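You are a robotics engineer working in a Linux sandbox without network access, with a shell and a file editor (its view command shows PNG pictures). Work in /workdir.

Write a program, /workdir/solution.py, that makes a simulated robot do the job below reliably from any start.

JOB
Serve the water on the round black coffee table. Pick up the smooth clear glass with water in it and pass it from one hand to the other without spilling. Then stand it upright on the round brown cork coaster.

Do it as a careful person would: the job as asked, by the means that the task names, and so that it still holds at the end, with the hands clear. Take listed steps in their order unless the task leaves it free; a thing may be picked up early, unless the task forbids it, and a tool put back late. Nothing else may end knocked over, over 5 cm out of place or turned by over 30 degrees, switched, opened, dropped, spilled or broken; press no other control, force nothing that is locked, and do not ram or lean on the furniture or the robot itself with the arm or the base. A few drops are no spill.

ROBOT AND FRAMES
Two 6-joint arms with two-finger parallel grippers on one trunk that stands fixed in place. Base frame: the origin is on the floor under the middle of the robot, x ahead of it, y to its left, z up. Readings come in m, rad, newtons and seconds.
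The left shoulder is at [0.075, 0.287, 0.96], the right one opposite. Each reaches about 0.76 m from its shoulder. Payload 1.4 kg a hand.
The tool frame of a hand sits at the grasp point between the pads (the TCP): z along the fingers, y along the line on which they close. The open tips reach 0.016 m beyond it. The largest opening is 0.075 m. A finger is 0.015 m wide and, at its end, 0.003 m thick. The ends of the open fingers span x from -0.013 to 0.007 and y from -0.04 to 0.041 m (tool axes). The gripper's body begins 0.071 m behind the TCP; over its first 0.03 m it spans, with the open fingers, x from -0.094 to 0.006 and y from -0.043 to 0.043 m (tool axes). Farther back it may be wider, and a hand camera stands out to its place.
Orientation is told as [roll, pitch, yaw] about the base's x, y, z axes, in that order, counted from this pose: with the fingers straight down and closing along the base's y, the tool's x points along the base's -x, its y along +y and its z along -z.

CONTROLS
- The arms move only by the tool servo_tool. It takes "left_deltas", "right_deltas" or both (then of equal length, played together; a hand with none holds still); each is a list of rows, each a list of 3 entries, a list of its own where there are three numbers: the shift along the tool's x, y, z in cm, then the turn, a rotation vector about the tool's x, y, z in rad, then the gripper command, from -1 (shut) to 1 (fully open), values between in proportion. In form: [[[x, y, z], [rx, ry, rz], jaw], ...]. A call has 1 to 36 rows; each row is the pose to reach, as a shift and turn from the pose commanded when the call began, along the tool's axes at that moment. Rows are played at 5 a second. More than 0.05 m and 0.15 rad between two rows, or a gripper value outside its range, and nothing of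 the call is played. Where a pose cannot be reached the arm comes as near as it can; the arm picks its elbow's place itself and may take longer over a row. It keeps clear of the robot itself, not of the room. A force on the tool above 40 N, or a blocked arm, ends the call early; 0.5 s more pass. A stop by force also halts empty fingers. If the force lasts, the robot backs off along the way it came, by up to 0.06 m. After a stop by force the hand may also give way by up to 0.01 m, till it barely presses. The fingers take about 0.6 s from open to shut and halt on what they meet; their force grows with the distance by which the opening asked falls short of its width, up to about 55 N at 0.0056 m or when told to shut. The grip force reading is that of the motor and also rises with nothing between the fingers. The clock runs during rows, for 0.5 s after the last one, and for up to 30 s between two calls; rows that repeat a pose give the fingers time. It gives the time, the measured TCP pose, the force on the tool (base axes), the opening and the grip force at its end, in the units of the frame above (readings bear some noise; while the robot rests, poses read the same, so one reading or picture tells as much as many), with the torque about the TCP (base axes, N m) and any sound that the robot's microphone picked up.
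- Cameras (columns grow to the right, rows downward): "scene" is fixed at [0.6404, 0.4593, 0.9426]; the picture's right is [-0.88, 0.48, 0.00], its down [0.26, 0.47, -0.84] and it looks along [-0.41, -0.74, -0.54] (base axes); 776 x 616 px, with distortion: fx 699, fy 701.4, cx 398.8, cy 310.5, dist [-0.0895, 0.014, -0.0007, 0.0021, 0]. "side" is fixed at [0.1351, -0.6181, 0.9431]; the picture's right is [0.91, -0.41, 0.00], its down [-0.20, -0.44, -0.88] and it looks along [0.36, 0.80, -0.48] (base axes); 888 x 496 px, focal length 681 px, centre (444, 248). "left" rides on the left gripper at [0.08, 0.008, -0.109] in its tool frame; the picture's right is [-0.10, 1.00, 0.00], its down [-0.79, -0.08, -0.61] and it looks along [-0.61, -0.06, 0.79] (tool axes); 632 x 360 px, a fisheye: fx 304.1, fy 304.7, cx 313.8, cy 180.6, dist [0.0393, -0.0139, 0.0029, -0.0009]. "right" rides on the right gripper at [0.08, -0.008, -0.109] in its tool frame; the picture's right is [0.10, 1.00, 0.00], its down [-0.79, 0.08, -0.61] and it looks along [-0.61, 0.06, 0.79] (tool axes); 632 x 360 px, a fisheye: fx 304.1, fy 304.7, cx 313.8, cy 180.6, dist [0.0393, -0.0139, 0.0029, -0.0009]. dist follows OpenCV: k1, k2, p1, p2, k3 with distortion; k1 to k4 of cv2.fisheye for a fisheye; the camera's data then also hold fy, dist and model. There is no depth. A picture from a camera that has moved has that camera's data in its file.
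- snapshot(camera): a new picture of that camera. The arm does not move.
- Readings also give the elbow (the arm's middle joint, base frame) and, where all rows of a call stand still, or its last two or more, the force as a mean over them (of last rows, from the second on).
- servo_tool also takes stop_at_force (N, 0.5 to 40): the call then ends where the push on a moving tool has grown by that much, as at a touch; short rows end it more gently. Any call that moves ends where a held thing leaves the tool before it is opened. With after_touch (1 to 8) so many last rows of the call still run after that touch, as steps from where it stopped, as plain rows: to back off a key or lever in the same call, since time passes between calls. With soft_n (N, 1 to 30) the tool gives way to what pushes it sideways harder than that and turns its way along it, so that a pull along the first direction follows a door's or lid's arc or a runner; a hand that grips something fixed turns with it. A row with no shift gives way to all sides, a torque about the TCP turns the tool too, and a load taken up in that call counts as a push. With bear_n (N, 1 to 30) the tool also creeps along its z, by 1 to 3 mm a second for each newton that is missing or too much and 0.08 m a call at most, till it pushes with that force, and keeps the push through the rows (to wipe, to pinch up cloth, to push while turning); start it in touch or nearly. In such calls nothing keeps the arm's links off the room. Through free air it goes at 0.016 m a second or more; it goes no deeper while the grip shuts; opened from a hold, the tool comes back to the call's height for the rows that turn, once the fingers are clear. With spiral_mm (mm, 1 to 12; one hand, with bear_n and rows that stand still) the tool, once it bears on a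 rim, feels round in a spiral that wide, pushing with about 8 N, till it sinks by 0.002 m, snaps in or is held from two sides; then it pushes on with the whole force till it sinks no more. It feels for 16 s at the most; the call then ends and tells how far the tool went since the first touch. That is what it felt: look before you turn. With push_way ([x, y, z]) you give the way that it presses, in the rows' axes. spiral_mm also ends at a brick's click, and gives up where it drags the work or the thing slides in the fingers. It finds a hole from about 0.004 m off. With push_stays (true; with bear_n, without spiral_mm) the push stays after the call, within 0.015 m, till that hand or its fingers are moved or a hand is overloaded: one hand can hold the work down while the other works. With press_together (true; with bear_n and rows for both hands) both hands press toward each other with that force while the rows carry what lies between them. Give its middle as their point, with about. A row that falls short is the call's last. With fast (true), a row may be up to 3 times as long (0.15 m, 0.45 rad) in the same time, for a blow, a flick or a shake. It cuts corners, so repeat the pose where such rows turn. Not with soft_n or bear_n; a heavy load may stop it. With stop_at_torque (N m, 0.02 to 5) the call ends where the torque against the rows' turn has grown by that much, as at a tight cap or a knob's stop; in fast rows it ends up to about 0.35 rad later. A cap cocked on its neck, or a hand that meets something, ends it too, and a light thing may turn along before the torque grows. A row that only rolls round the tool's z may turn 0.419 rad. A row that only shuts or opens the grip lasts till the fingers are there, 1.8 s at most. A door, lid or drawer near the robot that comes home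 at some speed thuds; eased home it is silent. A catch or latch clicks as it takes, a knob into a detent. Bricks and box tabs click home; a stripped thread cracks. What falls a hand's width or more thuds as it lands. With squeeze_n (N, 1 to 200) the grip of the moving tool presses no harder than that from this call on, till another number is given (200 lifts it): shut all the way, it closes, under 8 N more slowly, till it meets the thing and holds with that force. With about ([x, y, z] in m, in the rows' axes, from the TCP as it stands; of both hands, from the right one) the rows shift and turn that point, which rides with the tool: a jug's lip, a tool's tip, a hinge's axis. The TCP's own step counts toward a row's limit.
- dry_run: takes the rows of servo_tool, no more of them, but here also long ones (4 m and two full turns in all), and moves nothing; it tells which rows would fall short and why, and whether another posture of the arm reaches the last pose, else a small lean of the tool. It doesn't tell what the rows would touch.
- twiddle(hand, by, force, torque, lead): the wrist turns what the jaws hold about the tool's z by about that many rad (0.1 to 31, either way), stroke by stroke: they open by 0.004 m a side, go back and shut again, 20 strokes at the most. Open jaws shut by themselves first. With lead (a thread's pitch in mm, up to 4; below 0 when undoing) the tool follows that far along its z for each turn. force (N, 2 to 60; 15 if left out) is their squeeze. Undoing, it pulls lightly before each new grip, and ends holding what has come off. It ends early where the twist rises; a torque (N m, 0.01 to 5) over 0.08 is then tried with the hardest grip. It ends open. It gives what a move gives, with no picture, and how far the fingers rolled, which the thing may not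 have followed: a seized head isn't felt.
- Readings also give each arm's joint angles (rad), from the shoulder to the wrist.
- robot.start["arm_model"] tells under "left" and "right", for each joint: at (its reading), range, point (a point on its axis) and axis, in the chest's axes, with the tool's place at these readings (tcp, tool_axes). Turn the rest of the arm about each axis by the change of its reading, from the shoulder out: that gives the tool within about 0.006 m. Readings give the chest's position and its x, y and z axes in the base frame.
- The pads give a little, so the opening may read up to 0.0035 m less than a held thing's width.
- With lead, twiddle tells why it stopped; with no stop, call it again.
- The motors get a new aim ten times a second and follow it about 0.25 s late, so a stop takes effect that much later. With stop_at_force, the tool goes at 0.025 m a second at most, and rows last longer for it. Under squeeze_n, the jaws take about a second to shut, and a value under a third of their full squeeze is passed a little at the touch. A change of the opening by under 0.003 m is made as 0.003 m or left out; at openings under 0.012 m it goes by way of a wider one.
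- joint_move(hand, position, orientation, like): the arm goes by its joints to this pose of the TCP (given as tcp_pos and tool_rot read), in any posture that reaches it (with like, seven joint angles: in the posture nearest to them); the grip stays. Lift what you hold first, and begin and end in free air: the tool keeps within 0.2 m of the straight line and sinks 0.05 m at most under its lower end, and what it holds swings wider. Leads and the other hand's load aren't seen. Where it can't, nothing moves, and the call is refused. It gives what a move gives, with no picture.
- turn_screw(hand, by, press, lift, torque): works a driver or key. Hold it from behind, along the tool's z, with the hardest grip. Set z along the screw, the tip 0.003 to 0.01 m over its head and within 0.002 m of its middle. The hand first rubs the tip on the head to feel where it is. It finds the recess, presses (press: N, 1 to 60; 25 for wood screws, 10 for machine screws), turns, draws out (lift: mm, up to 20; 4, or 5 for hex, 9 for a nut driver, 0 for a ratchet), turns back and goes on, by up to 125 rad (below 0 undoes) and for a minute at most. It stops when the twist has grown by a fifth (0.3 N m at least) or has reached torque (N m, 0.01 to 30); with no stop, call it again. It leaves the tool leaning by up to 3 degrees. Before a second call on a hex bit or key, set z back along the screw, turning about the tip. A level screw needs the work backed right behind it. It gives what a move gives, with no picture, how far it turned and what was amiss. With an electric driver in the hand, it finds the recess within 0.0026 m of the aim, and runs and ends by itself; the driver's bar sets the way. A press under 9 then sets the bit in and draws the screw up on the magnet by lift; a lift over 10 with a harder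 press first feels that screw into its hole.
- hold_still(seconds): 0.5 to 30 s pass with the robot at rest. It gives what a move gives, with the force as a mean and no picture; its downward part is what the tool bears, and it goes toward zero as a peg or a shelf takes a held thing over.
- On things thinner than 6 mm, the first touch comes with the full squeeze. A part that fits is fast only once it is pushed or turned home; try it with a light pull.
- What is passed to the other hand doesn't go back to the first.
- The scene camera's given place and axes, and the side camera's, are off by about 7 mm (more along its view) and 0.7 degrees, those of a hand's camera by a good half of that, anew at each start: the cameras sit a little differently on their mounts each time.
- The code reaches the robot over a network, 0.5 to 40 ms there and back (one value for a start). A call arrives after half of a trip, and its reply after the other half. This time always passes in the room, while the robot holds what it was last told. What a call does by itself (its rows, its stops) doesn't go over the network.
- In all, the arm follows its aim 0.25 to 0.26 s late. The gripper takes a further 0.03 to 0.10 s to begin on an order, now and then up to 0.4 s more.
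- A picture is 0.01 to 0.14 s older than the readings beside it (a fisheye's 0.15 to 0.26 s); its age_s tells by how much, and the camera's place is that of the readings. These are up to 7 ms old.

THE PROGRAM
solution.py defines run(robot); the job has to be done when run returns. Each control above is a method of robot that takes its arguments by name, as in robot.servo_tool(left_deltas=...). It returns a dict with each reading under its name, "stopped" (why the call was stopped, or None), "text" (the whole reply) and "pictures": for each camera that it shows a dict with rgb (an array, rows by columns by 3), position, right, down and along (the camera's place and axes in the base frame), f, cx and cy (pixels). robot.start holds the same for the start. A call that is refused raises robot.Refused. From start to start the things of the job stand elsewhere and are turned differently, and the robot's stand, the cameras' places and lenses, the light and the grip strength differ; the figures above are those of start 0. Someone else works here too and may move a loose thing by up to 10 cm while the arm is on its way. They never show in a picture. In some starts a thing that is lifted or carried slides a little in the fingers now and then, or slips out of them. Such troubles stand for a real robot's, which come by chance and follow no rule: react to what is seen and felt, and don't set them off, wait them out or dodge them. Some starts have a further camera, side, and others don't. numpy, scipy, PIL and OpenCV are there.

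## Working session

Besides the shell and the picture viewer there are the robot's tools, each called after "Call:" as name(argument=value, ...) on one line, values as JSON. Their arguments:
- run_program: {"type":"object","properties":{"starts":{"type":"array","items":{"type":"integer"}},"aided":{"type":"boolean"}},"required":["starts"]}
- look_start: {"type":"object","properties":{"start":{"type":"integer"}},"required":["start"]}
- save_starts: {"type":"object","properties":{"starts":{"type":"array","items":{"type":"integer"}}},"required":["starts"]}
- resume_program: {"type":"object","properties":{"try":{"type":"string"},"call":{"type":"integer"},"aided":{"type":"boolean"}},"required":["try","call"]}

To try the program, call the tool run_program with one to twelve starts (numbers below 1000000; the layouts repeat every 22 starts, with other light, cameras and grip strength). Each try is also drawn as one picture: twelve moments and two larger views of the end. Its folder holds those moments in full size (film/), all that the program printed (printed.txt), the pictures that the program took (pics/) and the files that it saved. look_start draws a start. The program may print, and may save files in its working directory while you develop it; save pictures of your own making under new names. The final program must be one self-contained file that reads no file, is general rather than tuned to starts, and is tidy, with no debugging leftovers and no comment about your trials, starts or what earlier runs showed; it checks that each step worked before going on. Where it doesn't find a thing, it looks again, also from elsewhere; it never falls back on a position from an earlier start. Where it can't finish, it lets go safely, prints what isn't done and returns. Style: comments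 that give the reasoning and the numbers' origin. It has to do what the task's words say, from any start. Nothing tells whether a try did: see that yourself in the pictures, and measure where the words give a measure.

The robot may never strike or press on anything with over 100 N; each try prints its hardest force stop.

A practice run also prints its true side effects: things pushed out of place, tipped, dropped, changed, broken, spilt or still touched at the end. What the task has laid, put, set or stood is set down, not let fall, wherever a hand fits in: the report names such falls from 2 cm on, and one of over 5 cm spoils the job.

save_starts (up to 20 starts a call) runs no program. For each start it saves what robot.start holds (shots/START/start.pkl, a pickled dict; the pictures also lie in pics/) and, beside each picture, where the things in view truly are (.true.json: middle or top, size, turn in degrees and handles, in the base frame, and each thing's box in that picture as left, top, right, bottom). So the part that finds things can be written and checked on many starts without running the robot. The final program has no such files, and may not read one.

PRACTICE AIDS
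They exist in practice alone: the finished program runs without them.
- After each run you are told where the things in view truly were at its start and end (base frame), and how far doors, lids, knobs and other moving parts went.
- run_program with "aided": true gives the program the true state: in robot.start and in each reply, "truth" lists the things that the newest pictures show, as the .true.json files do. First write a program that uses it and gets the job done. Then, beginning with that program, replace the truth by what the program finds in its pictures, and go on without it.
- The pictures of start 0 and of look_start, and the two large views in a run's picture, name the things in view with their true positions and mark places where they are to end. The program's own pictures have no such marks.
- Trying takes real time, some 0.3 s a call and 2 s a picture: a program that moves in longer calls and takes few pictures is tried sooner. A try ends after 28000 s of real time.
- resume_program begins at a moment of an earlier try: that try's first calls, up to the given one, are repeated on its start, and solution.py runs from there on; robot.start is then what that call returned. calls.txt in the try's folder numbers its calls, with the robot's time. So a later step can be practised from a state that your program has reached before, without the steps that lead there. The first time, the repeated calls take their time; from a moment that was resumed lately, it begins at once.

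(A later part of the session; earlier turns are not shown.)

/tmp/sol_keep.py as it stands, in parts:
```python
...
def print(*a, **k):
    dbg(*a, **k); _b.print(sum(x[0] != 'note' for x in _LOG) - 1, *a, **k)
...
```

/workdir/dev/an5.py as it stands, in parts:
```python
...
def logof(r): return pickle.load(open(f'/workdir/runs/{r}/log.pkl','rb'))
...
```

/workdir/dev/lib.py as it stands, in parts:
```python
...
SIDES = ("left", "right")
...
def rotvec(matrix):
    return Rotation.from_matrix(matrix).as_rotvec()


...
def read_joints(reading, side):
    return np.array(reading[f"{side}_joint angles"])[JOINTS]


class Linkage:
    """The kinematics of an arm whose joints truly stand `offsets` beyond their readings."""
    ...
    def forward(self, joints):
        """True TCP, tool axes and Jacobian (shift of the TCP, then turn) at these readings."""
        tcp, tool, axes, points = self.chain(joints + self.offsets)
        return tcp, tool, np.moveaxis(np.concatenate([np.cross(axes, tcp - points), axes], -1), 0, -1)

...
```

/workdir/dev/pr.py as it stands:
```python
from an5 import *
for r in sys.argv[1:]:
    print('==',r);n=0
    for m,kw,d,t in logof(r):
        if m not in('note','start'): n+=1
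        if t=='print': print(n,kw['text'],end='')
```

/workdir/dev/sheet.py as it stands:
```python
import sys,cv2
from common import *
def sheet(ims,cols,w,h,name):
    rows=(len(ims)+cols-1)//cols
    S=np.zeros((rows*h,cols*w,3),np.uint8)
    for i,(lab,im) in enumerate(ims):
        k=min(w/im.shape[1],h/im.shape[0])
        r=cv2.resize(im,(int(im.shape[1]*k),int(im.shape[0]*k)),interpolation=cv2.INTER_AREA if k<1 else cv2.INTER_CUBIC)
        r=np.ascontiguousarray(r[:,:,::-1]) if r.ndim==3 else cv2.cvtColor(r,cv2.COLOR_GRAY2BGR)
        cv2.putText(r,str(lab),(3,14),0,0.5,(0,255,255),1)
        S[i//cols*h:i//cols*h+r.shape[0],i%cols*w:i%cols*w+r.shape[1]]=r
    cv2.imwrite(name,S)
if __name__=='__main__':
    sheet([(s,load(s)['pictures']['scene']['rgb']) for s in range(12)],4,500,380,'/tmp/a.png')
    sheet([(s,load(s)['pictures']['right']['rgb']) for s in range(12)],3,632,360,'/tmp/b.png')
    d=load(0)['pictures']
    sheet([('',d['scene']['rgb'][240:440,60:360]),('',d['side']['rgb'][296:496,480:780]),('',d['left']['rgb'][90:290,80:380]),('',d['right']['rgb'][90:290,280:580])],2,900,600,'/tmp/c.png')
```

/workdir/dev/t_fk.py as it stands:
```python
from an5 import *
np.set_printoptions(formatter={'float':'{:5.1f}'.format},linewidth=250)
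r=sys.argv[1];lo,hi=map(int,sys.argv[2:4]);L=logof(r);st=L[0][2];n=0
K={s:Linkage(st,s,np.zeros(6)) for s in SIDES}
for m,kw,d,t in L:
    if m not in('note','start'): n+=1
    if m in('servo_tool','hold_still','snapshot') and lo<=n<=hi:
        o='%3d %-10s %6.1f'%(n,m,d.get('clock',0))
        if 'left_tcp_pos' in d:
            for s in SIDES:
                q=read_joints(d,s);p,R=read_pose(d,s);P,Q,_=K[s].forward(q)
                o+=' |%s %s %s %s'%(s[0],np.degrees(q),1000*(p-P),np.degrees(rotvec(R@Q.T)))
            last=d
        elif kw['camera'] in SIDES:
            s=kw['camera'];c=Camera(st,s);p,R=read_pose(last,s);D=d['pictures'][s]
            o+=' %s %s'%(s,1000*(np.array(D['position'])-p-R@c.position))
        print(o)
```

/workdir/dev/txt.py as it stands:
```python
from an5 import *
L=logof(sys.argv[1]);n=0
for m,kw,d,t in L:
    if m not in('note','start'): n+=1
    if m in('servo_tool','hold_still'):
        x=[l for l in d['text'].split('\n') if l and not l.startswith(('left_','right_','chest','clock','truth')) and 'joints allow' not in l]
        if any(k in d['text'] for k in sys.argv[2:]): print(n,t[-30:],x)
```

Call:
run_program(starts=[300,301,302,303,304,305,306,307,308,309,310,311])

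```text
start 300: the program ran to its end; ended at 153 s after 135 calls; force stops 0; side effects: none; picture: runs/025_start300/film.png
truly, at the start (base frame, m): used clear glass middle [0.576, -0.004, 0.484], turned -90.0 degrees; coaster middle [0.42, 0.051, 0.428], turned 48.0 degrees; used paper cup middle [0.596, 0.132, 0.464], turned 10.0 degrees; used amber glass middle [0.639, -0.133, 0.486], turned 45.0 degrees; used smoked glass middle [0.73, 0.091, 0.486], turned 45.0 degrees; used paper cup middle [0.727, -0.011, 0.464], turned 165.0 degrees
truly, at the end (base frame, m): used clear glass middle [0.422, 0.05, 0.49], turned -45.0 degrees; coaster middle [0.42, 0.05, 0.428], turned 48.0 degrees; used paper cup middle [0.596, 0.132, 0.464], turned 10.0 degrees; used amber glass middle [0.639, -0.133, 0.486], turned 45.0 degrees; used smoked glass middle [0.73, 0.091, 0.486], turned 45.0 degrees; used paper cup middle [0.727, -0.011, 0.464], turned 165.0 degrees
135 Done: the glass was passed from hand to hand and stands on the coaster.
135 cpu 34

start 301: the program ran to its end; ended at 633 s after 581 calls; force stops 0; side effects: coaster tipped; coaster on the floor; coaster was pushed out of place; used clear glass was let fall 2 cm into its place; picture: runs/025_start301/film.png
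truly, at the start (base frame, m): used clear glass middle [0.494, -0.226, 0.484], turned 84.0 degrees; coaster middle [0.419, 0.035, 0.428], turned -41.0 degrees; used amber glass middle [0.622, -0.199, 0.486], turned 45.0 degrees; used paper cup middle [0.579, 0.066, 0.464], turned 10.0 degrees; used paper cup middle [0.71, -0.077, 0.464], turned 165.0 degrees; used smoked glass middle [0.713, 0.024, 0.486], turned 45.0 degrees
truly, at the end (base frame, m): used clear glass middle [0.477, -0.007, 0.484], turned 87.0 degrees; coaster middle [0.149, 0.215, 0.032], turned 88.0 degrees; used paper cup middle [0.579, 0.066, 0.464], turned 10.0 degrees; used amber glass middle [0.622, -0.199, 0.486], turned 45.0 degrees; used smoked glass middle [0.713, 0.024, 0.486], turned 45.0 degrees; used paper cup middle [0.71, -0.077, 0.464], turned 165.0 degrees; round coffee table middle [0.578, -0.069, 0.212], turned 45.0 degrees
64 Setback: the glass has slid in the right hand.
133 Setback: stopped in row 10 (right hand): the held thing left the tool; the commanded pose is now the measured one.
180 Setback: stopped in row 7 (right hand): the held thing left the tool; the commanded pose is now the measured one.
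234 Setback: the glass has slid in the right hand.
290 Setback: stopped in row 7 (right hand): the held thing left the tool; the commanded pose is now the measured one.
337 Setback: stopped in row 7 (right hand): the held thing left the tool; the commanded pose is now the measured one.
357 Setback: the coaster was not found.
375 Setback: the coaster was not found.
393 Setback: the coaster was not found.
411 Setback: the coaster was not found.
419 Setback: the left arm did not get where it was sent.
437 Setback: the coaster was not found.
455 Setback: the coaster was not found.
473 Setback: the coaster was not found.
491 Setback: the coaster was not found.
509 Setback: the coaster was not found.
527 Setback: the coaster was not found.
545 Setback: the coaster was not found.
563 Setback: the coaster was not found.
581 Setback: the coaster was not found.
581 Not done: the glass was not passed from one hand to the other.
581 Not done: the glass has not been seen standing upright on the coaster after a pass.
581 cpu 108

start 302: the program ran to its end; ended at 227 s after 204 calls; force stops 0; side effects: none; picture: runs/025_start302/film.png
truly, at the start (base frame, m): used clear glass middle [0.615, -0.091, 0.484], turned 130.0 degrees; coaster middle [0.503, 0.069, 0.428], turned -142.0 degrees; used paper cup middle [0.684, 0.15, 0.464], turned 10.0 degrees; used amber glass middle [0.728, -0.115, 0.486], turned 45.0 degrees
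truly, at the end (base frame, m): used clear glass middle [0.505, 0.068, 0.49], turned 135.0 degrees; coaster middle [0.504, 0.069, 0.428], turned -142.0 degrees; used paper cup middle [0.684, 0.15, 0.464], turned 10.0 degrees; used amber glass middle [0.728, -0.115, 0.486], turned 45.0 degrees; used smoked glass middle [0.818, 0.109, 0.486], turned 45.0 degrees
52 Setback: the glass has slid in the right hand.
204 Done: the glass was passed from hand to hand and stands on the coaster.
204 cpu 52

start 303: the program ran to its end; ended at 229 s after 203 calls; force stops 0; side effects: none; picture: runs/025_start303/film.png
truly, at the start (base frame, m): used clear glass middle [0.375, -0.036, 0.484], turned -155.0 degrees; coaster middle [0.503, 0.034, 0.428], turned -38.0 degrees; used paper cup middle [0.551, 0.164, 0.464], turned 10.0 degrees; used amber glass middle [0.595, -0.101, 0.486], turned 45.0 degrees; used smoked glass middle [0.686, 0.123, 0.486], turned 45.0 degrees; used paper cup middle [0.683, 0.021, 0.464], turned 165.0 degrees; round coffee table middle [0.55, 0.03, 0.212], turned 45.0 degrees
truly, at the end (base frame, m): used clear glass middle [0.502, 0.036, 0.49], turned 175.0 degrees; coaster middle [0.504, 0.034, 0.428], turned -38.0 degrees; used paper cup middle [0.551, 0.164, 0.464], turned 10.0 degrees; used amber glass middle [0.595, -0.101, 0.486], turned 45.0 degrees; used smoked glass middle [0.686, 0.123, 0.486], turned 45.0 degrees; used paper cup middle [0.683, 0.021, 0.464], turned 165.0 degrees; round coffee table middle [0.55, 0.03, 0.212], turned 45.0 degrees
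52 Setback: the glass has slid in the right hand.
203 Done: the glass was passed from hand to hand and stands on the coaster.
203 cpu 50

start 304: the program ran to its end; ended at 169 s after 141 calls; force stops 0; side effects: none; picture: runs/025_start304/film.png
truly, at the start (base frame, m): used clear glass middle [0.296, -0.094, 0.484], turned -57.0 degrees; coaster middle [0.392, -0.023, 0.428], turned -134.0 degrees; used paper cup middle [0.499, 0.036, 0.464], turned 10.0 degrees; used amber glass middle [0.543, -0.229, 0.486], turned 45.0 degrees; used smoked glass middle [0.634, -0.005, 0.486], turned 45.0 degrees; used paper cup middle [0.631, -0.107, 0.464], turned 165.0 degrees
truly, at the end (base frame, m): used clear glass middle [0.392, -0.027, 0.49], turned -153.0 degrees; coaster middle [0.392, -0.023, 0.428], turned -134.0 degrees; used paper cup middle [0.499, 0.036, 0.464], turned 10.0 degrees; used amber glass middle [0.543, -0.229, 0.486], turned 45.0 degrees; used smoked glass middle [0.634, -0.005, 0.486], turned 45.0 degrees; used paper cup middle [0.631, -0.107, 0.464], turned 165.0 degrees; round coffee table middle [0.498, -0.098, 0.212], turned 45.0 degrees
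141 Done: the glass was passed from hand to hand and stands on the coaster.
141 cpu 40

start 305: the program ran to its end; ended at 157 s after 135 calls; force stops 0; side effects: none; picture: runs/025_start305/film.png
truly, at the start (base frame, m): used clear glass middle [0.544, -0.028, 0.484], turned -14.0 degrees; coaster middle [0.568, 0.139, 0.428], turned 125.0 degrees; used paper cup middle [0.718, 0.184, 0.464], turned 10.0 degrees; used amber glass middle [0.762, -0.081, 0.486], turned 45.0 degrees
truly, at the end (base frame, m): used clear glass middle [0.57, 0.141, 0.49], turned 17.0 degrees; coaster middle [0.568, 0.139, 0.428], turned 125.0 degrees; used paper cup middle [0.718, 0.184, 0.464], turned 10.0 degrees; used amber glass middle [0.762, -0.081, 0.486], turned 45.0 degrees
135 Done: the glass was passed from hand to hand and stands on the coaster.
135 cpu 38

start 306: the program ran to its end; ended at 154 s after 135 calls; force stops 0; side effects: none; picture: runs/025_start306/film.png
truly, at the start (base frame, m): used clear glass middle [0.517, -0.059, 0.484], turned -37.0 degrees; coaster middle [0.553, 0.078, 0.428], turned -74.0 degrees; used amber glass middle [0.549, -0.228, 0.486], turned 0.0 degrees; used paper cup middle [0.697, -0.204, 0.464], turned 120.0 degrees; used paper cup middle [0.706, -0.01, 0.464], turned -35.0 degrees; used smoked glass middle [0.771, -0.134, 0.486], turned 0.0 degrees; round coffee table middle [0.61, -0.104, 0.212], turned 0.0 degrees
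truly, at the end (base frame, m): used clear glass middle [0.554, 0.079, 0.49], turned -36.0 degrees; coaster middle [0.553, 0.078, 0.428], turned -74.0 degrees; used amber glass middle [0.549, -0.228, 0.486], turned 0.0 degrees; used paper cup middle [0.697, -0.204, 0.464], turned 120.0 degrees; used paper cup middle [0.706, -0.01, 0.464], turned -35.0 degrees; used smoked glass middle [0.771, -0.134, 0.486], turned 0.0 degrees; round coffee table middle [0.61, -0.104, 0.212], turned 0.0 degrees
135 Done: the glass was passed from hand to hand and stands on the coaster.
135 cpu 35

start 307: the program ran to its end; ended at 231 s after 204 calls; force stops 0; side effects: none; picture: runs/025_start307/film.png
truly, at the start (base frame, m): used clear glass middle [0.494, -0.167, 0.484], turned -47.0 degrees; coaster middle [0.449, 0.036, 0.428], turned -4.0 degrees; used paper cup middle [0.608, 0.074, 0.464], turned 10.0 degrees; used amber glass middle [0.651, -0.192, 0.486], turned 45.0 degrees; used smoked glass middle [0.742, 0.032, 0.486], turned 45.0 degrees; used paper cup middle [0.739, -0.07, 0.464], turned 165.0 degrees; round coffee table middle [0.607, -0.061, 0.212], turned 45.0 degrees
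truly, at the end (base frame, m): used clear glass middle [0.453, 0.035, 0.49], turned -28.0 degrees; coaster middle [0.449, 0.036, 0.428], turned -4.0 degrees; used paper cup middle [0.608, 0.074, 0.464], turned 10.0 degrees; used amber glass middle [0.651, -0.192, 0.486], turned 45.0 degrees; used smoked glass middle [0.742, 0.032, 0.486], turned 45.0 degrees; used paper cup middle [0.739, -0.07, 0.464], turned 165.0 degrees; round coffee table middle [0.607, -0.061, 0.212], turned 45.0 degrees
64 Setback: the glass has slid in the right hand.
204 Done: the glass was passed from hand to hand and stands on the coaster.
204 cpu 54

start 308: the program ran to its end; ended at 156 s after 141 calls; force stops 0; side effects: none; picture: runs/025_start308/film.png
truly, at the start (base frame, m): used clear glass middle [0.474, -0.223, 0.484], turned -46.0 degrees; coaster middle [0.468, -0.021, 0.428], turned 9.0 degrees; used amber glass middle [0.591, -0.182, 0.486], turned 45.0 degrees; used paper cup middle [0.547, 0.084, 0.464], turned 10.0 degrees; used paper cup middle [0.678, -0.06, 0.464], turned 165.0 degrees; used smoked glass middle [0.681, 0.042, 0.486], turned 45.0 degrees; round coffee table middle [0.546, -0.051, 0.212], turned 45.0 degrees
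truly, at the end (base frame, m): used clear glass middle [0.466, -0.022, 0.49], turned -46.0 degrees; coaster middle [0.469, -0.022, 0.428], turned 9.0 degrees; used paper cup middle [0.547, 0.084, 0.464], turned 10.0 degrees; used amber glass middle [0.591, -0.182, 0.486], turned 45.0 degrees; used smoked glass middle [0.681, 0.042, 0.486], turned 45.0 degrees; used paper cup middle [0.678, -0.06, 0.464], turned 165.0 degrees; round coffee table middle [0.546, -0.051, 0.212], turned 45.0 degrees
141 Done: the glass was passed from hand to hand and stands on the coaster.
141 cpu 37

start 309: the program ran to its end; ended at 154 s after 135 calls; force stops 0; side effects: none; picture: runs/025_start309/film.png
truly, at the start (base frame, m): used clear glass middle [0.46, -0.015, 0.484], turned 137.0 degrees; coaster middle [0.561, 0.058, 0.428], turned -32.0 degrees; used paper cup middle [0.625, 0.162, 0.464], turned 10.0 degrees; used amber glass middle [0.669, -0.103, 0.486], turned 45.0 degrees; used smoked glass middle [0.76, 0.121, 0.486], turned 45.0 degrees
truly, at the end (base frame, m): used clear glass middle [0.562, 0.056, 0.49], turned 91.0 degrees; coaster middle [0.562, 0.058, 0.428], turned -32.0 degrees; used paper cup middle [0.625, 0.162, 0.464], turned 10.0 degrees; used amber glass middle [0.669, -0.103, 0.486], turned 45.0 degrees; used smoked glass middle [0.76, 0.121, 0.486], turned 45.0 degrees; used paper cup middle [0.757, 0.019, 0.464], turned 165.0 degrees
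135 Done: the glass was passed from hand to hand and stands on the coaster.
135 cpu 37

start 310: the program ran to its end; ended at 157 s after 135 calls; force stops 0; side effects: none; picture: runs/025_start310/film.png
truly, at the start (base frame, m): used clear glass middle [0.392, -0.107, 0.484], turned 39.0 degrees; coaster middle [0.374, 0.028, 0.428], turned 39.0 degrees; used amber glass middle [0.595, -0.177, 0.486], turned 45.0 degrees; used paper cup middle [0.551, 0.088, 0.464], turned 10.0 degrees; used smoked glass middle [0.686, 0.046, 0.486], turned 45.0 degrees; used paper cup middle [0.683, -0.055, 0.464], turned 165.0 degrees; round coffee table middle [0.55, -0.047, 0.212], turned 45.0 degrees
truly, at the end (base frame, m): used clear glass middle [0.377, 0.025, 0.49], turned 64.0 degrees; coaster middle [0.374, 0.027, 0.428], turned 39.0 degrees; used paper cup middle [0.551, 0.088, 0.464], turned 10.0 degrees; used amber glass middle [0.595, -0.177, 0.486], turned 45.0 degrees; used smoked glass middle [0.686, 0.046, 0.486], turned 45.0 degrees; used paper cup middle [0.683, -0.055, 0.464], turned 165.0 degrees; round coffee table middle [0.55, -0.047, 0.212], turned 45.0 degrees
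135 Done: the glass was passed from hand to hand and stands on the coaster.
135 cpu 39

start 311: the program ran to its end; ended at 154 s after 135 calls; force stops 0; side effects: none; picture: runs/025_start311/film.png
truly, at the start (base frame, m): used clear glass middle [0.485, -0.126, 0.484], turned 66.0 degrees; coaster middle [0.438, 0.057, 0.428], turned 126.0 degrees; used paper cup middle [0.591, 0.124, 0.464], turned 10.0 degrees; used amber glass middle [0.635, -0.141, 0.486], turned 45.0 degrees; used smoked glass middle [0.726, 0.082, 0.486], turned 45.0 degrees; used paper cup middle [0.723, -0.019, 0.464], turned 165.0 degrees
truly, at the end (base frame, m): used clear glass middle [0.441, 0.055, 0.49], turned 82.0 degrees; coaster middle [0.439, 0.056, 0.428], turned 126.0 degrees; used paper cup middle [0.591, 0.124, 0.464], turned 10.0 degrees; used amber glass middle [0.635, -0.141, 0.486], turned 45.0 degrees; used smoked glass middle [0.726, 0.082, 0.486], turned 45.0 degrees; used paper cup middle [0.723, -0.019, 0.464], turned 165.0 degrees
135 Done: the glass was passed from hand to hand and stands on the coaster.
135 cpu 33
```

View /workdir/runs/025_start301/film.png

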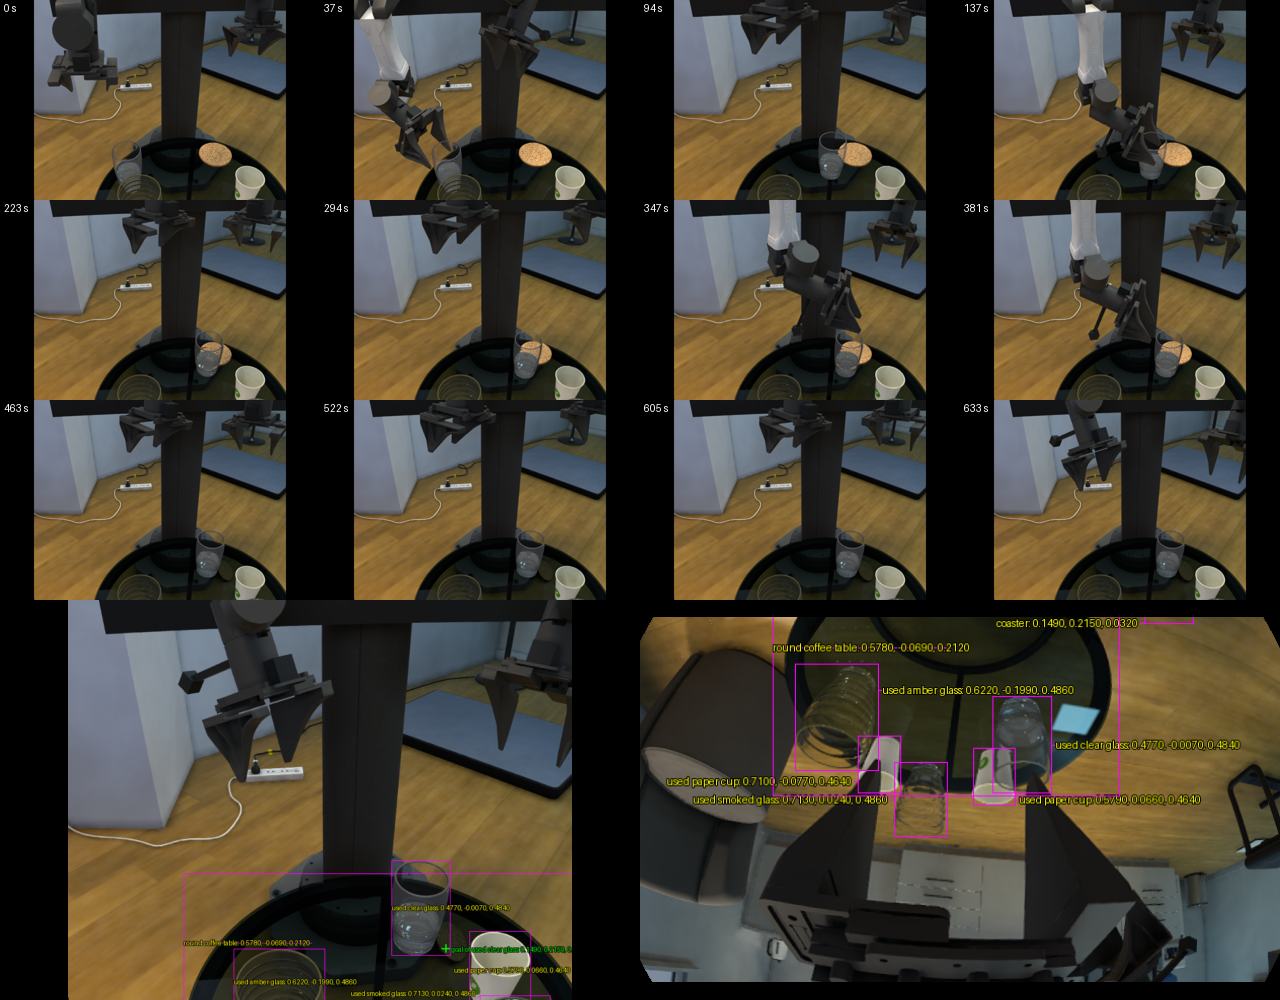

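```bash
cd /workdir/dev; python pr.py 025_start301 | grep -v '   coaster\|standing' | cut -c1-150 | head -70; python - <<'E'
from an5 import *
L=logof('025_start301');n=0
for m,kw,d,t in L:
    if m not in('note','start'): n+=1
    if m in('servo_tool','hold_still') and n<342 and any(x in t for x in('close_on','shift_w','carry','let_go','watch','settle')) or (m=='servo_tool' and d['stopped']):
        print(n,d['clock'],'>'.join(x for x in t.split('>') if x not in('play','stay','run','send','<module>'))[-30:],np.array(d['right_tcp_pos'])*1000,d['right_gripper_width'],d['right_finger_force'],d['right_wrist_force'],[l for l in d['text'].split('\n') if 'sound' in l or 'heard' in l or 'thud' in l])
E
```

```text
== 025_start301
18 coaster [0.422 0.032 0.431] 0.68
18 [(0.0315, [0.71, -0.085, 0.503], 0.47), (0.0315, [0.58, 0.062, 0.503], 0.45), (0.0347, [0.49, -0.232, 0.543], 0.35), (0.0445, [0.62, -0.207, 0.547]
18 pass 0.58 [0.422 0.032 0.431] 75.0 25.0
18 pick right 50.0 0.95 70.0
38 sideways 2.0
52 watch right [-0.4 -1.4  0.6] [-0.9 -1.9  0. ] 0.44 gap 38
52 pass 0.58 [0.422 0.032 0.431] 75.0 25.0
58 watch right [-4.6 -6.6 -1. ] [-3.4 -0.8  0. ] 0.39 gap 36
64 watch right [-13.4  -4.5  -7.4] [0.3 4.5 0. ] 0.41 gap 30
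64 Setback: the glass has slid in the right hand.
69 watch right [-14.4  -2.3  -6.9] [-1.5  4.  -0.1] 0.34 gap 31
76 sunk [1.1 0.6 0.1]
98 coaster [0.419 0.032 0.431] 0.61
98 [(0.0347, [0.478, -0.06, 0.543], 0.45), (0.0315, [0.581, 0.06, 0.503], 0.45), (0.0315, [0.71, -0.085, 0.503], 0.38), (0.0445, [0.62, -0.208, 0.547]
98 pass 0.57 [0.419 0.032 0.431] 75.0 25.0
98 pick right 65.0 0.96 70.0
118 sideways 5.1
132 watch right [ 0.8 -4.  -2.8] [-1.8 -1.1  0. ] 0.41 gap 39
132 pass 0.58 [0.422 0.032 0.431] 75.0 25.0
133 Setback: stopped in row 10 (right hand): the held thing left the tool; the commanded pose is now the measured one.
153 coaster [0.416 0.032 0.431] 0.51
153 [(0.0315, [0.581, 0.06, 0.503], 0.42), (0.0315, [0.71, -0.085, 0.503], 0.35), (0.0347, [0.473, -0.027, 0.543], 0.32), (0.0445, [0.62, -0.208, 0.54
153 pass 0.56 [0.416 0.032 0.431] 75.0 25.0
153 pick right 70.0 0.96 70.0
173 sideways 11.2
180 Setback: stopped in row 7 (right hand): the held thing left the tool; the commanded pose is now the measured one.
200 coaster [0.416 0.032 0.431] 0.57
200 [(0.0315, [0.58, 0.062, 0.503], 0.44), (0.0347, [0.485, -0.016, 0.543], 0.37), (0.0315, [0.71, -0.085, 0.503], 0.34), (0.0445, [0.716, 0.02, 0.547
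200 pass 0.56 [0.416 0.032 0.431] 75.0 25.0
200 pick right 70.0 0.96 70.0
220 sideways 11.6
234 watch right [  0.7  -4.5 -34. ] [-2.5 -2.   0. ] 0.39 gap 6
234 Setback: the glass has slid in the right hand.
239 watch right [  0.5  -2.5 -32.1] [-3.9 -1.2  0. ] 0.35 gap 8
241 sunk [1.  1.2 0.9]
263 coaster [0.413 0.035 0.431] 0.54
263 [(0.0315, [0.581, 0.06, 0.503], 0.43), (0.0347, [0.479, -0.016, 0.543], 0.39), (0.0315, [0.71, -0.085, 0.503], 0.35), (0.0445, [0.62, -0.208, 0.54
263 pass 0.49 [0.413 0.035 0.431] 75.0 25.0
263 pick right 70.0 0.96 70.0
283 sideways 6.5
290 Setback: stopped in row 7 (right hand): the held thing left the tool; the commanded pose is now the measured one.
310 coaster [0.413 0.032 0.431] 0.53
310 [(0.0315, [0.581, 0.06, 0.503], 0.4), (0.0347, [0.476, -0.013, 0.543], 0.35), (0.0315, [0.71, -0.085, 0.503], 0.33), (0.0445, [0.619, -0.208, 0.54
310 pass 0.48 [0.413 0.032 0.431] 75.0 25.0
310 pick right 70.0 0.96 70.0
330 sideways 5.9
337 Setback: stopped in row 7 (right hand): the held thing left the tool; the commanded pose is now the measured one.
357 coaster [ 0.614 -0.238  0.431] 0.04
357 Setback: the coaster was not found.
375 coaster [ 0.613 -0.237  0.431] 0.05
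375 Setback: the coaster was not found.
393 coaster [ 0.613 -0.237  0.431] 0.04
393 Setback: the coaster was not found.
411 coaster [ 0.613 -0.237  0.431] 0.05
411 Setback: the coaster was not found.
419 Setback: the left arm did not get where it was sent.
437 coaster [ 0.613 -0.233  0.431] 0.05
437 Setback: the coaster was not found.
455 coaster [ 0.615 -0.237  0.431] 0.04
455 Setback: the coaster was not found.
473 coaster [ 0.616 -0.236  0.431] 0.05
473 Setback: the coaster was not found.
491 coaster [ 0.613 -0.233  0.431] 0.04
491 Setback: the coaster was not found.
509 coaster [ 0.609 -0.234  0.431] 0.05
509 Setback: the coaster was not found.
527 coaster [ 0.614 -0.235  0.431] 0.05
527 Setback: the coaster was not found.
545 coaster [ 0.612 -0.237  0.431] 0.05
32 35.2 go_on>pick_up>settle [ 458 -264  518] 0.075 0.0 [0.5, -1.2, 0.5] []
33 36.1 go_on>pick_up>settle [ 458 -262  518] 0.075 0.0 [-0.4, 0.8, -2.5] []
40 41.1 go_on>pick_up>settle [ 460 -256  517] 0.075 0.0 [1.5, -1.0, -0.6] []
41 42.1 go_on>pick_up>settle [ 464 -254  519] 0.075 0.0 [-1.9, 0.5, -1.7] []
42 45.2 go_on>pick_up>close_on>move [ 489 -227  520] 0.075 0.1 [-1.1, -1.4, 2.0] []
43 46.8 go_on>pick_up>close_on>set_jaw [ 489 -226  520] 0.0714 53.0 [-1.4, -0.5, 4.0] []
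44 48.5 go_on>pick_up>shift_weight [ 490 -226  521] 0.0714 52.7 [0.8, -0.3, -6.6] []
46 51.3 go_on>pick_up>settle [ 492 -229  563] 0.0714 53.2 [-1.0, 0.4, 0.4] []
47 52.3 go_on>pick_up>settle [ 483 -227  556] 0.0714 52.8 [0.0, -0.9, -1.2] []
48 53.3 dule>>go_on>pick_up>watch>look [ 483 -227  556] 0.0714 53.2 [0.8, -0.4, -2.0] []
53 59.8 go_on>pass_over>carry>move [ 492 -122  556] 0.0714 52.9 [-1.8, -1.6, 0.9] []
54 60.8 _on>pass_over>carry>watch>look [ 492 -122  556] 0.0714 53.0 [-2.1, -0.8, 0.7] []
59 66.4 go_on>pass_over>carry>move [ 471  -45  556] 0.0711 53.1 [-0.7, -1.6, 0.2] []
60 67.4 _on>pass_over>carry>watch>look [ 471  -45  556] 0.0711 52.8 [-1.1, -0.7, 0.3] []
65 69.5 _run_code><module>>let_go>look [ 471  -45  556] 0.0711 52.0 [-0.8, -1.5, -0.4] []
70 72.6 let_go>set_down>move [ 468  -41  551] 0.0711 53.2 [-0.2, 0.5, -5.9] []
71 74.1 let_go>set_down>move [ 469  -48  551] 0.0711 52.9 [1.3, 2.0, -8.0] []
72 76.3 let_go>set_down>move [ 472  -47  536] 0.0711 53.4 [-1.5, -0.5, 0.5] []
73 77.2 let_go>set_down>settle [ 473  -46  537] 0.0711 53.0 [-1.2, -0.6, 0.8] []
74 78.1 let_go>set_down>settle [ 472  -46  537] 0.0711 53.0 [-0.5, 0.0, -0.4] []
75 79.9 let_go>set_down>move [ 475  -46  526] 0.0711 53.2 [-2.0, -0.1, 3.1] []
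76 81.4 let_go>set_down>shift_weight [ 474  -46  525] 0.0711 53.2 [-3.9, -2.2, 6.8] []
77 82.3 let_go>set_down>release [ 475  -46  526] 0.0711 52.4 [-1.3, -1.0, 2.3] []
78 83.7 et_go>set_down>release>set_jaw [ 475  -46  526] 0.075 0.0 [-1.3, -0.5, 2.2] []
79 87.4 let_go>set_down>release>move [ 455  -87  524] 0.075 0.1 [2.0, 0.6, -3.9] []
80 89.9 let_go>set_down>release>move [ 438 -121  643] 0.075 0.1 [0.5, 1.1, -3.9] []
112 127.0 go_on>pick_up>settle [ 452 -100  516] 0.075 0.0 [0.7, -0.7, 0.4] []
113 128.0 go_on>pick_up>settle [ 454  -98  519] 0.075 0.1 [-1.4, 0.0, -2.3] []
120 133.3 go_on>pick_up>settle [ 451  -89  518] 0.075 0.0 [0.8, 0.2, 0.6] []
121 134.3 go_on>pick_up>settle [ 451  -89  519] 0.075 0.1 [-0.4, -0.8, 2.3] []
122 137.4 go_on>pick_up>close_on>move [ 468  -56  520] 0.075 0.1 [-1.4, -1.6, 3.2] []
123 138.9 go_on>pick_up>close_on>set_jaw [ 467  -56  519] 0.072 52.8 [-2.4, -2.3, 3.7] []
124 140.5 go_on>pick_up>shift_weight [ 468  -55  520] 0.072 52.7 [-1.4, -1.7, 1.1] []
126 143.3 go_on>pick_up>settle [ 468  -57  560] 0.072 53.3 [-0.7, 0.8, -6.0] []
127 144.3 go_on>pick_up>settle [ 469  -54  560] 0.072 53.4 [-1.1, -0.2, -0.7] []
128 145.3 dule>>go_on>pick_up>watch>look [ 469  -54  560] 0.072 53.1 [-1.0, -1.4, -1.1] []
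133 150.7 go_on>pass_over>carry>move [ 457   -4  578] 0.06 0.1 [0.2, -0.9, 0.1] []
134 154.9 let_go>release>move [ 455   -5  625] 0.06 0.0 [1.2, 0.8, -3.5] []
135 157.2 let_go>release>move [ 425  -80  697] 0.06 0.1 [0.6, 1.1, -2.9] []
167 195.0 go_on>pick_up>settle [ 448  -69  516] 0.075 0.1 [1.3, -1.0, -0.1] []
168 195.9 go_on>pick_up>settle [ 449  -68  517] 0.075 0.1 [-0.8, -0.2, -1.5] []
175 201.6 go_on>pick_up>settle [ 446  -56  518] 0.075 0.0 [1.0, 0.2, -0.4] []
176 202.5 go_on>pick_up>settle [ 444  -57  518] 0.075 0.0 [0.0, 0.2, 1.0] []
177 205.6 go_on>pick_up>close_on>move [ 460  -22  524] 0.075 0.3 [-1.1, -2.5, 2.3] []
178 207.2 go_on>pick_up>close_on>set_jaw [ 460  -22  523] 0.0726 52.5 [-0.8, -1.2, 1.5] []
179 208.7 go_on>pick_up>shift_weight [ 461  -21  524] 0.0726 53.1 [-1.3, -2.9, 1.7] []
180 211.1 go_on>pick_up>move [ 468  -18  572] 0.06 0.5 [-1.2, -0.8, 0.5] []
181 215.3 let_go>release>move [ 466  -18  621] 0.0597 0.2 [1.0, -0.2, -3.4] []
182 217.6 let_go>release>move [ 440  -93  693] 0.0597 0.0 [1.5, 0.9, -4.8] []
214 255.8 go_on>pick_up>settle [ 466  -61  519] 0.0747 0.0 [-1.6, -0.3, 6.5] []
215 256.8 go_on>pick_up>settle [ 464  -59  518] 0.0747 0.1 [-0.6, -1.7, 5.4] []
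222 262.1 go_on>pick_up>settle [ 456  -48  518] 0.0747 0.0 [1.2, -0.1, -0.4] []
223 263.0 go_on>pick_up>settle [ 459  -46  520] 0.0747 0.0 [-0.9, -1.1, 4.0] []
224 266.2 go_on>pick_up>close_on>move [ 474  -11  523] 0.075 1.2 [-1.7, -2.6, 3.3] []
225 267.7 go_on>pick_up>close_on>set_jaw [ 473  -11  522] 0.0732 48.9 [-0.6, -0.7, 2.5] []
226 269.2 go_on>pick_up>shift_weight [ 474  -10  524] 0.0732 48.7 [1.2, 0.2, -4.9] []
228 272.1 go_on>pick_up>settle [ 469  -13  559] 0.0714 53.4 [-0.4, 0.1, -5.8] []
229 273.1 go_on>pick_up>settle [ 469  -13  559] 0.0714 52.7 [-1.2, -1.0, -0.9] []
230 274.1 dule>>go_on>pick_up>watch>look [ 469  -13  559] 0.0714 52.7 [-1.6, -1.3, -1.2] []
235 276.5 _run_code><module>>let_go>look [ 469  -13  559] 0.0714 53.4 [-0.6, -0.2, -1.0] []
240 280.0 let_go>set_down>move [ 468  -12  553] 0.0714 53.2 [-1.8, -1.7, 1.5] []
241 281.5 let_go>set_down>shift_weight [ 468  -11  551] 0.0714 53.0 [0.1, -1.5, 0.2] []
242 282.4 let_go>set_down>release [ 468  -12  551] 0.0714 52.5 [0.2, -1.3, 0.0] []
243 283.8 et_go>set_down>release>set_jaw [ 468  -12  551] 0.075 0.0 [0.1, -0.3, -0.3] []
244 287.5 let_go>set_down>release>move [ 452  -55  550] 0.075 0.1 [1.2, 0.5, -4.2] []
245 290.0 let_go>set_down>release>move [ 437  -88  670] 0.075 0.2 [0.5, 1.4, -5.2] []
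277 327.1 go_on>pick_up>settle [ 456  -61  516] 0.075 0.1 [-0.6, 0.0, 3.1] []
278 328.0 go_on>pick_up>settle [ 460  -60  519] 0.075 0.0 [0.0, 0.1, -1.5] []
285 333.3 go_on>pick_up>settle [ 459  -50  519] 0.075 0.0 [-2.0, -0.5, 4.9] []
286 334.3 go_on>pick_up>settle [ 456  -49  519] 0.075 0.1 [1.5, -0.2, 1.1] []
287 337.4 go_on>pick_up>close_on>move [ 469  -15  520] 0.075 0.0 [-1.8, -1.1, 3.8] []
288 338.9 go_on>pick_up>close_on>set_jaw [ 470  -14  520] 0.0729 52.9 [-1.8, -1.9, 5.0] []
289 340.7 go_on>pick_up>shift_weight [ 471  -14  521] 0.0729 52.7 [-3.7, -1.4, 4.9] []
290 342.9 go_on>pick_up>move [ 477  -10  572] 0.06 0.4 [0.4, 0.2, 1.3] []
291 347.1 let_go>release>move [ 474  -11  620] 0.06 0.0 [0.5, 1.4, -4.7] []
292 349.4 let_go>release>move [ 448  -86  690] 0.06 0.0 [1.1, 1.3, -3.6] []
324 387.2 go_on>pick_up>settle [ 454  -55  518] 0.075 0.1 [-0.6, -0.3, 4.0] []
325 388.1 go_on>pick_up>settle [ 453  -57  516] 0.075 0.1 [0.5, 1.4, -2.4] []
332 393.5 go_on>pick_up>settle [ 452  -45  518] 0.075 0.1 [0.8, -0.3, -0.8] []
333 394.5 go_on>pick_up>settle [ 452  -45  519] 0.075 0.0 [-0.5, -1.0, 2.8] []
334 397.6 go_on>pick_up>close_on>move [ 465  -12  520] 0.075 0.1 [-2.0, -1.0, 4.0] []
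335 399.1 go_on>pick_up>close_on>set_jaw [ 465  -12  520] 0.0729 53.3 [-2.6, -2.0, 3.7] []
336 400.7 go_on>pick_up>shift_weight [ 466  -11  521] 0.0729 52.8 [-0.8, -0.7, 1.3] []
337 403.1 go_on>pick_up>move [ 473   -8  573] 0.06 0.1 [-0.1, 0.3, -0.3] ['heard: thud']
338 407.1 let_go>release>move [ 471   -8  621] 0.06 0.0 [1.3, 0.2, -3.6] []
339 409.4 let_go>release>move [ 442  -84  692] 0.06 0.0 [1.1, 1.5, -4.1] []
```

```bash
cd /workdir/dev; cp -r v1 /tmp/v1_bak 2>/dev/null; mkdir -p v2; cp p?_*.py v2/; cat t_plan.py t_pm.py t_mock.py; python txt.py 025_start301 'out of reach'; python t_fk.py 025_start301 412 420
```

```text
import time
from common import *;from lib import *
class R: pass
def job(s):
    r=R();r.start=load(s);j=Job(r);j.coaster=at_height(thing(s,'coaster')['centre'],COASTER_TOP);j.foot=at_height(thing(s,'clear')['centre'],TABLE_TOP)
    j.obstacles+=[Vessel(at_height(t['centre'],t['foot_top_z'][1]),t['size'][0]/2-.001,1) for t in all_truth(s) if 'used' in t['name'] and 'clear' not in t['name']]
    j.receiver,j.giver=j.body.hands;return j
ln=lambda g:np.degrees(np.arccos(-g.tool[2,2]))
if __name__=='__main__':
  for s in range(22):
    j=job(s);t=time.process_time();g,h,m=j.choose(j.giver,[SIDE_GRIP],j.foot);j.giver.grip=g;t1=time.process_time()
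    spot,h2,p=j.plan_pass();m2=0;t2=time.process_time();o=''
    for hand,f,hh in ((j.receiver,j.foot,h),(j.receiver,spot,h2),(j.giver,spot,h2-np.pi/2)):
        st,h3,m3=j.choose(hand,LOOKOUTS,f,hh-MIRROR[hand.side]*np.radians(np.arange(80,161,5)));o+=' | %2.0f %4.0f %5.2f'%(ln(st),np.degrees(h3),m3)
    print('%2d'%s,j.foot[:2].round(2),'\tpick ln %2.0f h %3.0f m %.2f | pass %s off %.2f h %3.0f ln %2.0f m %.2f'%(ln(g),np.degrees(h),m,spot[:2].round(2),span(spot,j.coaster),np.degrees(h2),ln(p),m2),o,'%.2f %.2f %.2f'%(t1-t,t2-t1,time.process_time()-t2))
from t_plan import *
def parts(j,hand,st,foot,h):
    o=[]
    for shift in (0.0,*st.way_out):
        tcps,tools=st.pose(foot,np.array([h]),shift)
        q,room=hand.linkage.inverse(tcps,tools,hand.linkage.home);e,w=hand.linkage.chain(q)[3][2:4]
        c=np.concatenate([tcps[:,None]+HAND_BALLS[:,:3]@tools.mT,np.linspace(e,w,5,axis=1)],1);r=np.r_[HAND_BALLS[:,3],[.06]*5]
        o.append([room[0]/.12,clearance(c,r,j.obstacles)[0]/.03,(np.linalg.norm(c-np.clip(c,*BEAM),axis=-1)-r).min()/.03])
    return np.minimum(np.min(o,0),1).round(2),round(float(np.degrees(-MIRROR[hand.side]*wrapped(h-bearing(foot-hand.shoulder)))))
for s in range(22):
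    j=job(s);spot=j.coaster;pinch,hs,ms=j.choose(j.receiver,j.receiver.pinches,spot)
    m=np.min([j.rate(j.giver,[SIDE_GRIP],spot+GAP*UP,HEADINGS)[1],j.rate(j.receiver,[pinch],spot+GAP*UP,HEADINGS-np.pi/2)[1],j.rate(j.receiver,[pinch],spot,HEADINGS-np.pi/2)[1]],0);h=HEADINGS[m.argmax()]
    print(s,m.max().round(2),np.degrees(h).round(),'giver',*parts(j,j.giver,SIDE_GRIP,spot+GAP*UP,h),'recv',*parts(j,j.receiver,pinch,spot,h-np.pi/2),'alone',np.degrees(hs).round(),ms.round(2))
# kinematic dry run of the whole job: least marks along all rows
from t_plan import *
import lib,traceback,sys
from multiprocessing import Pool
lib.dbg=lambda *a,**k:None
def mock(s,foot=None,coaster=None,swap=False,vp=0):
    j=job(s);B=j.body;log=[]
    if foot is not None: j.foot=foot
    if coaster is not None: j.coaster=coaster
    j.giver=j.receiver=None
    if swap: j.giver,j.receiver=B.hands
    def balls(h,q):
        T,R,_,P=h.linkage.chain(q)
        return np.concatenate([T[:,None]+HAND_BALLS[:,:3]@R.mT,np.linspace(P[2],P[3],5,axis=1),P[4][:,None]],1),np.r_[HAND_BALLS[:,3],[.06]*5,.045],T,R
    def play(paths,loads=None):
        tag='>'.join(f.name for f in traceback.extract_stack()[-4:-2]);n=len(next(iter(paths.values())));C={}
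        for h in B.hands:
            q=np.array(paths.get(h,[h.aim]*n));c,r,T,R=balls(h,q);C[h]=c
            if h in paths:
                log.append(('beam',(np.linalg.norm(c-np.clip(c,*BEAM),axis=-1)-r)[:,:-1].min(),h.side,tag))
                log.append(('obst',clearance(c,r,j.obstacles).min(),h.side,tag))
                if not any(x.hold for x in B.hands) and 'pick_up' not in tag and 'release' not in tag: log.append(('glass',clearance(c,r,[Vessel(j.foot+.118*UP,.035,1)]).min(),h.side,tag))
                log.append(('room',np.minimum(q-h.linkage.low,h.linkage.high-q).min(),h.side,tag))
                log.append(('-step',-np.abs(np.diff(np.r_[[h.aim],q],axis=0)).max(),h.side,tag))
                h.aim=h.joints=q[-1]
                if loads: h.load=loads[h]
                if h.hold and h.load: j.foot=h.glass()[0]
        a,b=C.values();d=np.linalg.norm(a[:,:,None]-b[:,None],axis=-1)-r[:,None]-r
        close=j.receiver and j.giver.hold and j.receiver.jaw<1 or 'release' in tag
        log.append(('arms_pass' if close else 'arms',d.min(),'',tag))
    B.play=play;B.holds=lambda h:True;B.look=lambda names=None:[type('V',(),dict(camera=c)) for c in B.cameras.values()]
    j.locate=j.line_up=j.watch=j.find_things=lambda v:None;j.check_surroundings=lambda v,g:None;j.calibrated=True
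    for _ in range(vp): next(j.viewpoints)
    try:
        for k in range(3):
            j.survey()
            if j.placed: break
            j.go_on()
    except Setback as e: return str(e)
    return ('fetch ' if k>1 else '')+' '.join('| %s %.3f %s %s'%(m[0],m[1],m[2][:1],m[3].split('>')[-1]) for key in('beam','obst','glass','room','-step','arms') for m in [min((l for l in log if l[0]==key),key=lambda l:l[1])])
def f(s): return '%2d %s'%(s,mock(s,vp=s//22))
if __name__=='__main__':
    with Pool(2) as p: print('\n'.join(p.map(f,range(40))))
412 servo_tool  478.7 |l [ 24.0  49.3  81.7  50.6  89.7 -30.7] [  0.1   0.2  -0.2] [ -0.0   0.1   0.1] |r [ 17.3  38.8  97.9  43.4  89.9 -28.8] [  0.2   0.2  -0.2] [  0.1  -0.0  -0.0]
413 hold_still  479.7 |l [ 24.0  49.3  81.7  50.6  89.7 -30.7] [  0.1   0.3  -0.2] [  0.1   0.1   0.1] |r [ 17.3  38.8  97.8  43.4  89.9 -28.8] [ -0.4  -0.0  -0.5] [  0.0   0.1  -0.0]
414 snapshot      0.0
415 snapshot      0.0 right [ -0.2  -0.5   0.2]
416 snapshot      0.0 left [ -0.7   0.9  -0.5]
417 snapshot      0.0
418 servo_tool  483.0 |l [ 14.4  81.5  27.0  63.3  75.1 -84.3] [ -0.3  -0.6  -0.2] [  0.0   0.1  -0.0] |r [  6.4  73.7  38.8  66.0  74.8 -84.4] [ -0.4   0.1  -0.8] [ -0.0   0.1  -0.1]
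419 servo_tool  485.9 |l [ 24.2  47.8  82.8  50.5  89.5 -29.7] [ -0.0  -0.0  -0.0] [  0.0   0.1  -0.1] |r [ 17.2  38.9  98.0  43.5  89.7 -28.9] [ -0.6   0.4  -0.6] [  0.1   0.0   0.0]
420 servo_tool  487.5 |l [ 26.9  49.2  88.3  43.5  89.4 -20.1] [  0.2  -0.3  -0.2] [  0.0   0.0   0.0] |r [ 20.2  41.4 102.8  35.9  89.7 -18.9] [ -0.0   0.2  -0.2] [ -0.0   0.0  -0.1]
```

```bash
cd /workdir/dev; cat > t_z.py <<'E'
from an5 import *
import glob,os
for path in sorted(sum((glob.glob('/workdir/runs/%s*/'%a) for a in sys.argv[1:]),[])):
    r=path.split('/')[-2];L=logof(r);st=L[0][2];n=0;M=[]
    K={s:Linkage(st,s,np.zeros(6)) for s in SIDES}
    for m,kw,d,t in L:
        if m not in('note','start'): n+=1
        if m in('servo_tool','hold_still'): last=d;tag=t
        if m=='note' and t=='state' and not last['stopped']:
            for s in SIDES:
                q=read_joints(last,s);P,Q,_=K[s].forward(kw[s]['aim']);p,R,_=K[s].forward(q)
                M.append((np.abs(q-kw[s]['aim']).max(),np.linalg.norm(p-P),np.linalg.norm(rotvec(R@Q.T)),n,s[0],[x for x in tag.split('>') if x not in('play','stay','send','move','look')][-1]))
    print(r,*['| %.3f %d %s %s'%(m[i],*m[3:]) for i in range(3) for m in [max(M,key=lambda x:x[i])]])
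E
python t_z.py 024 025
```

```text
024_start102 | 0.081 157 l shift_weight | 0.018 71 r let_go | 0.088 157 l shift_weight
024_start108 | 0.057 70 l survey | 0.013 135 r settle | 0.036 53 r let_go
024_start203 | 0.073 90 l shift_weight | 0.009 91 l release | 0.088 90 l shift_weight
024_start223 | 0.030 76 r survey | 0.011 75 l survey | 0.028 134 r watch
024_start226 | 0.031 84 l set_jaw | 0.009 53 r carry | 0.038 90 l shift_weight
024_start229 | 0.024 124 r survey | 0.012 128 r survey | 0.030 128 r survey
024_start269 | 0.018 119 l shift_weight | 0.006 118 l set_down | 0.015 32 r settle
024_start3 | 0.020 124 r survey | 0.006 59 r carry | 0.018 93 r release
025_start300 | 0.058 84 l set_jaw | 0.010 90 r shift_weight | 0.064 85 l watch
025_start301 | 0.134 418 l survey | 0.032 386 l survey | 0.077 386 l survey
025_start302 | 0.026 45 r pick_up | 0.008 176 l set_down | 0.027 45 r pick_up
025_start303 | 0.024 192 r survey | 0.007 176 l set_down | 0.026 159 l release
025_start304 | 0.028 33 r settle | 0.005 113 l set_down | 0.017 93 r release
025_start305 | 0.043 7 r survey | 0.014 128 l survey | 0.040 84 l shift_weight
025_start306 | 0.032 84 l set_jaw | 0.011 59 r carry | 0.033 84 l set_jaw
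025_start307 | 0.067 153 l set_jaw | 0.012 65 r let_go | 0.072 159 l shift_weight
025_start308 | 0.057 90 l set_jaw | 0.006 88 l pass_over | 0.063 90 l set_jaw
025_start309 | 0.022 90 l shift_weight | 0.009 82 l pass_over | 0.018 44 r shift_weight
025_start310 | 0.113 90 l shift_weight | 0.012 91 l release | 0.137 90 l shift_weight
025_start311 | 0.024 124 r survey | 0.007 59 r carry | 0.017 84 l set_jaw
```

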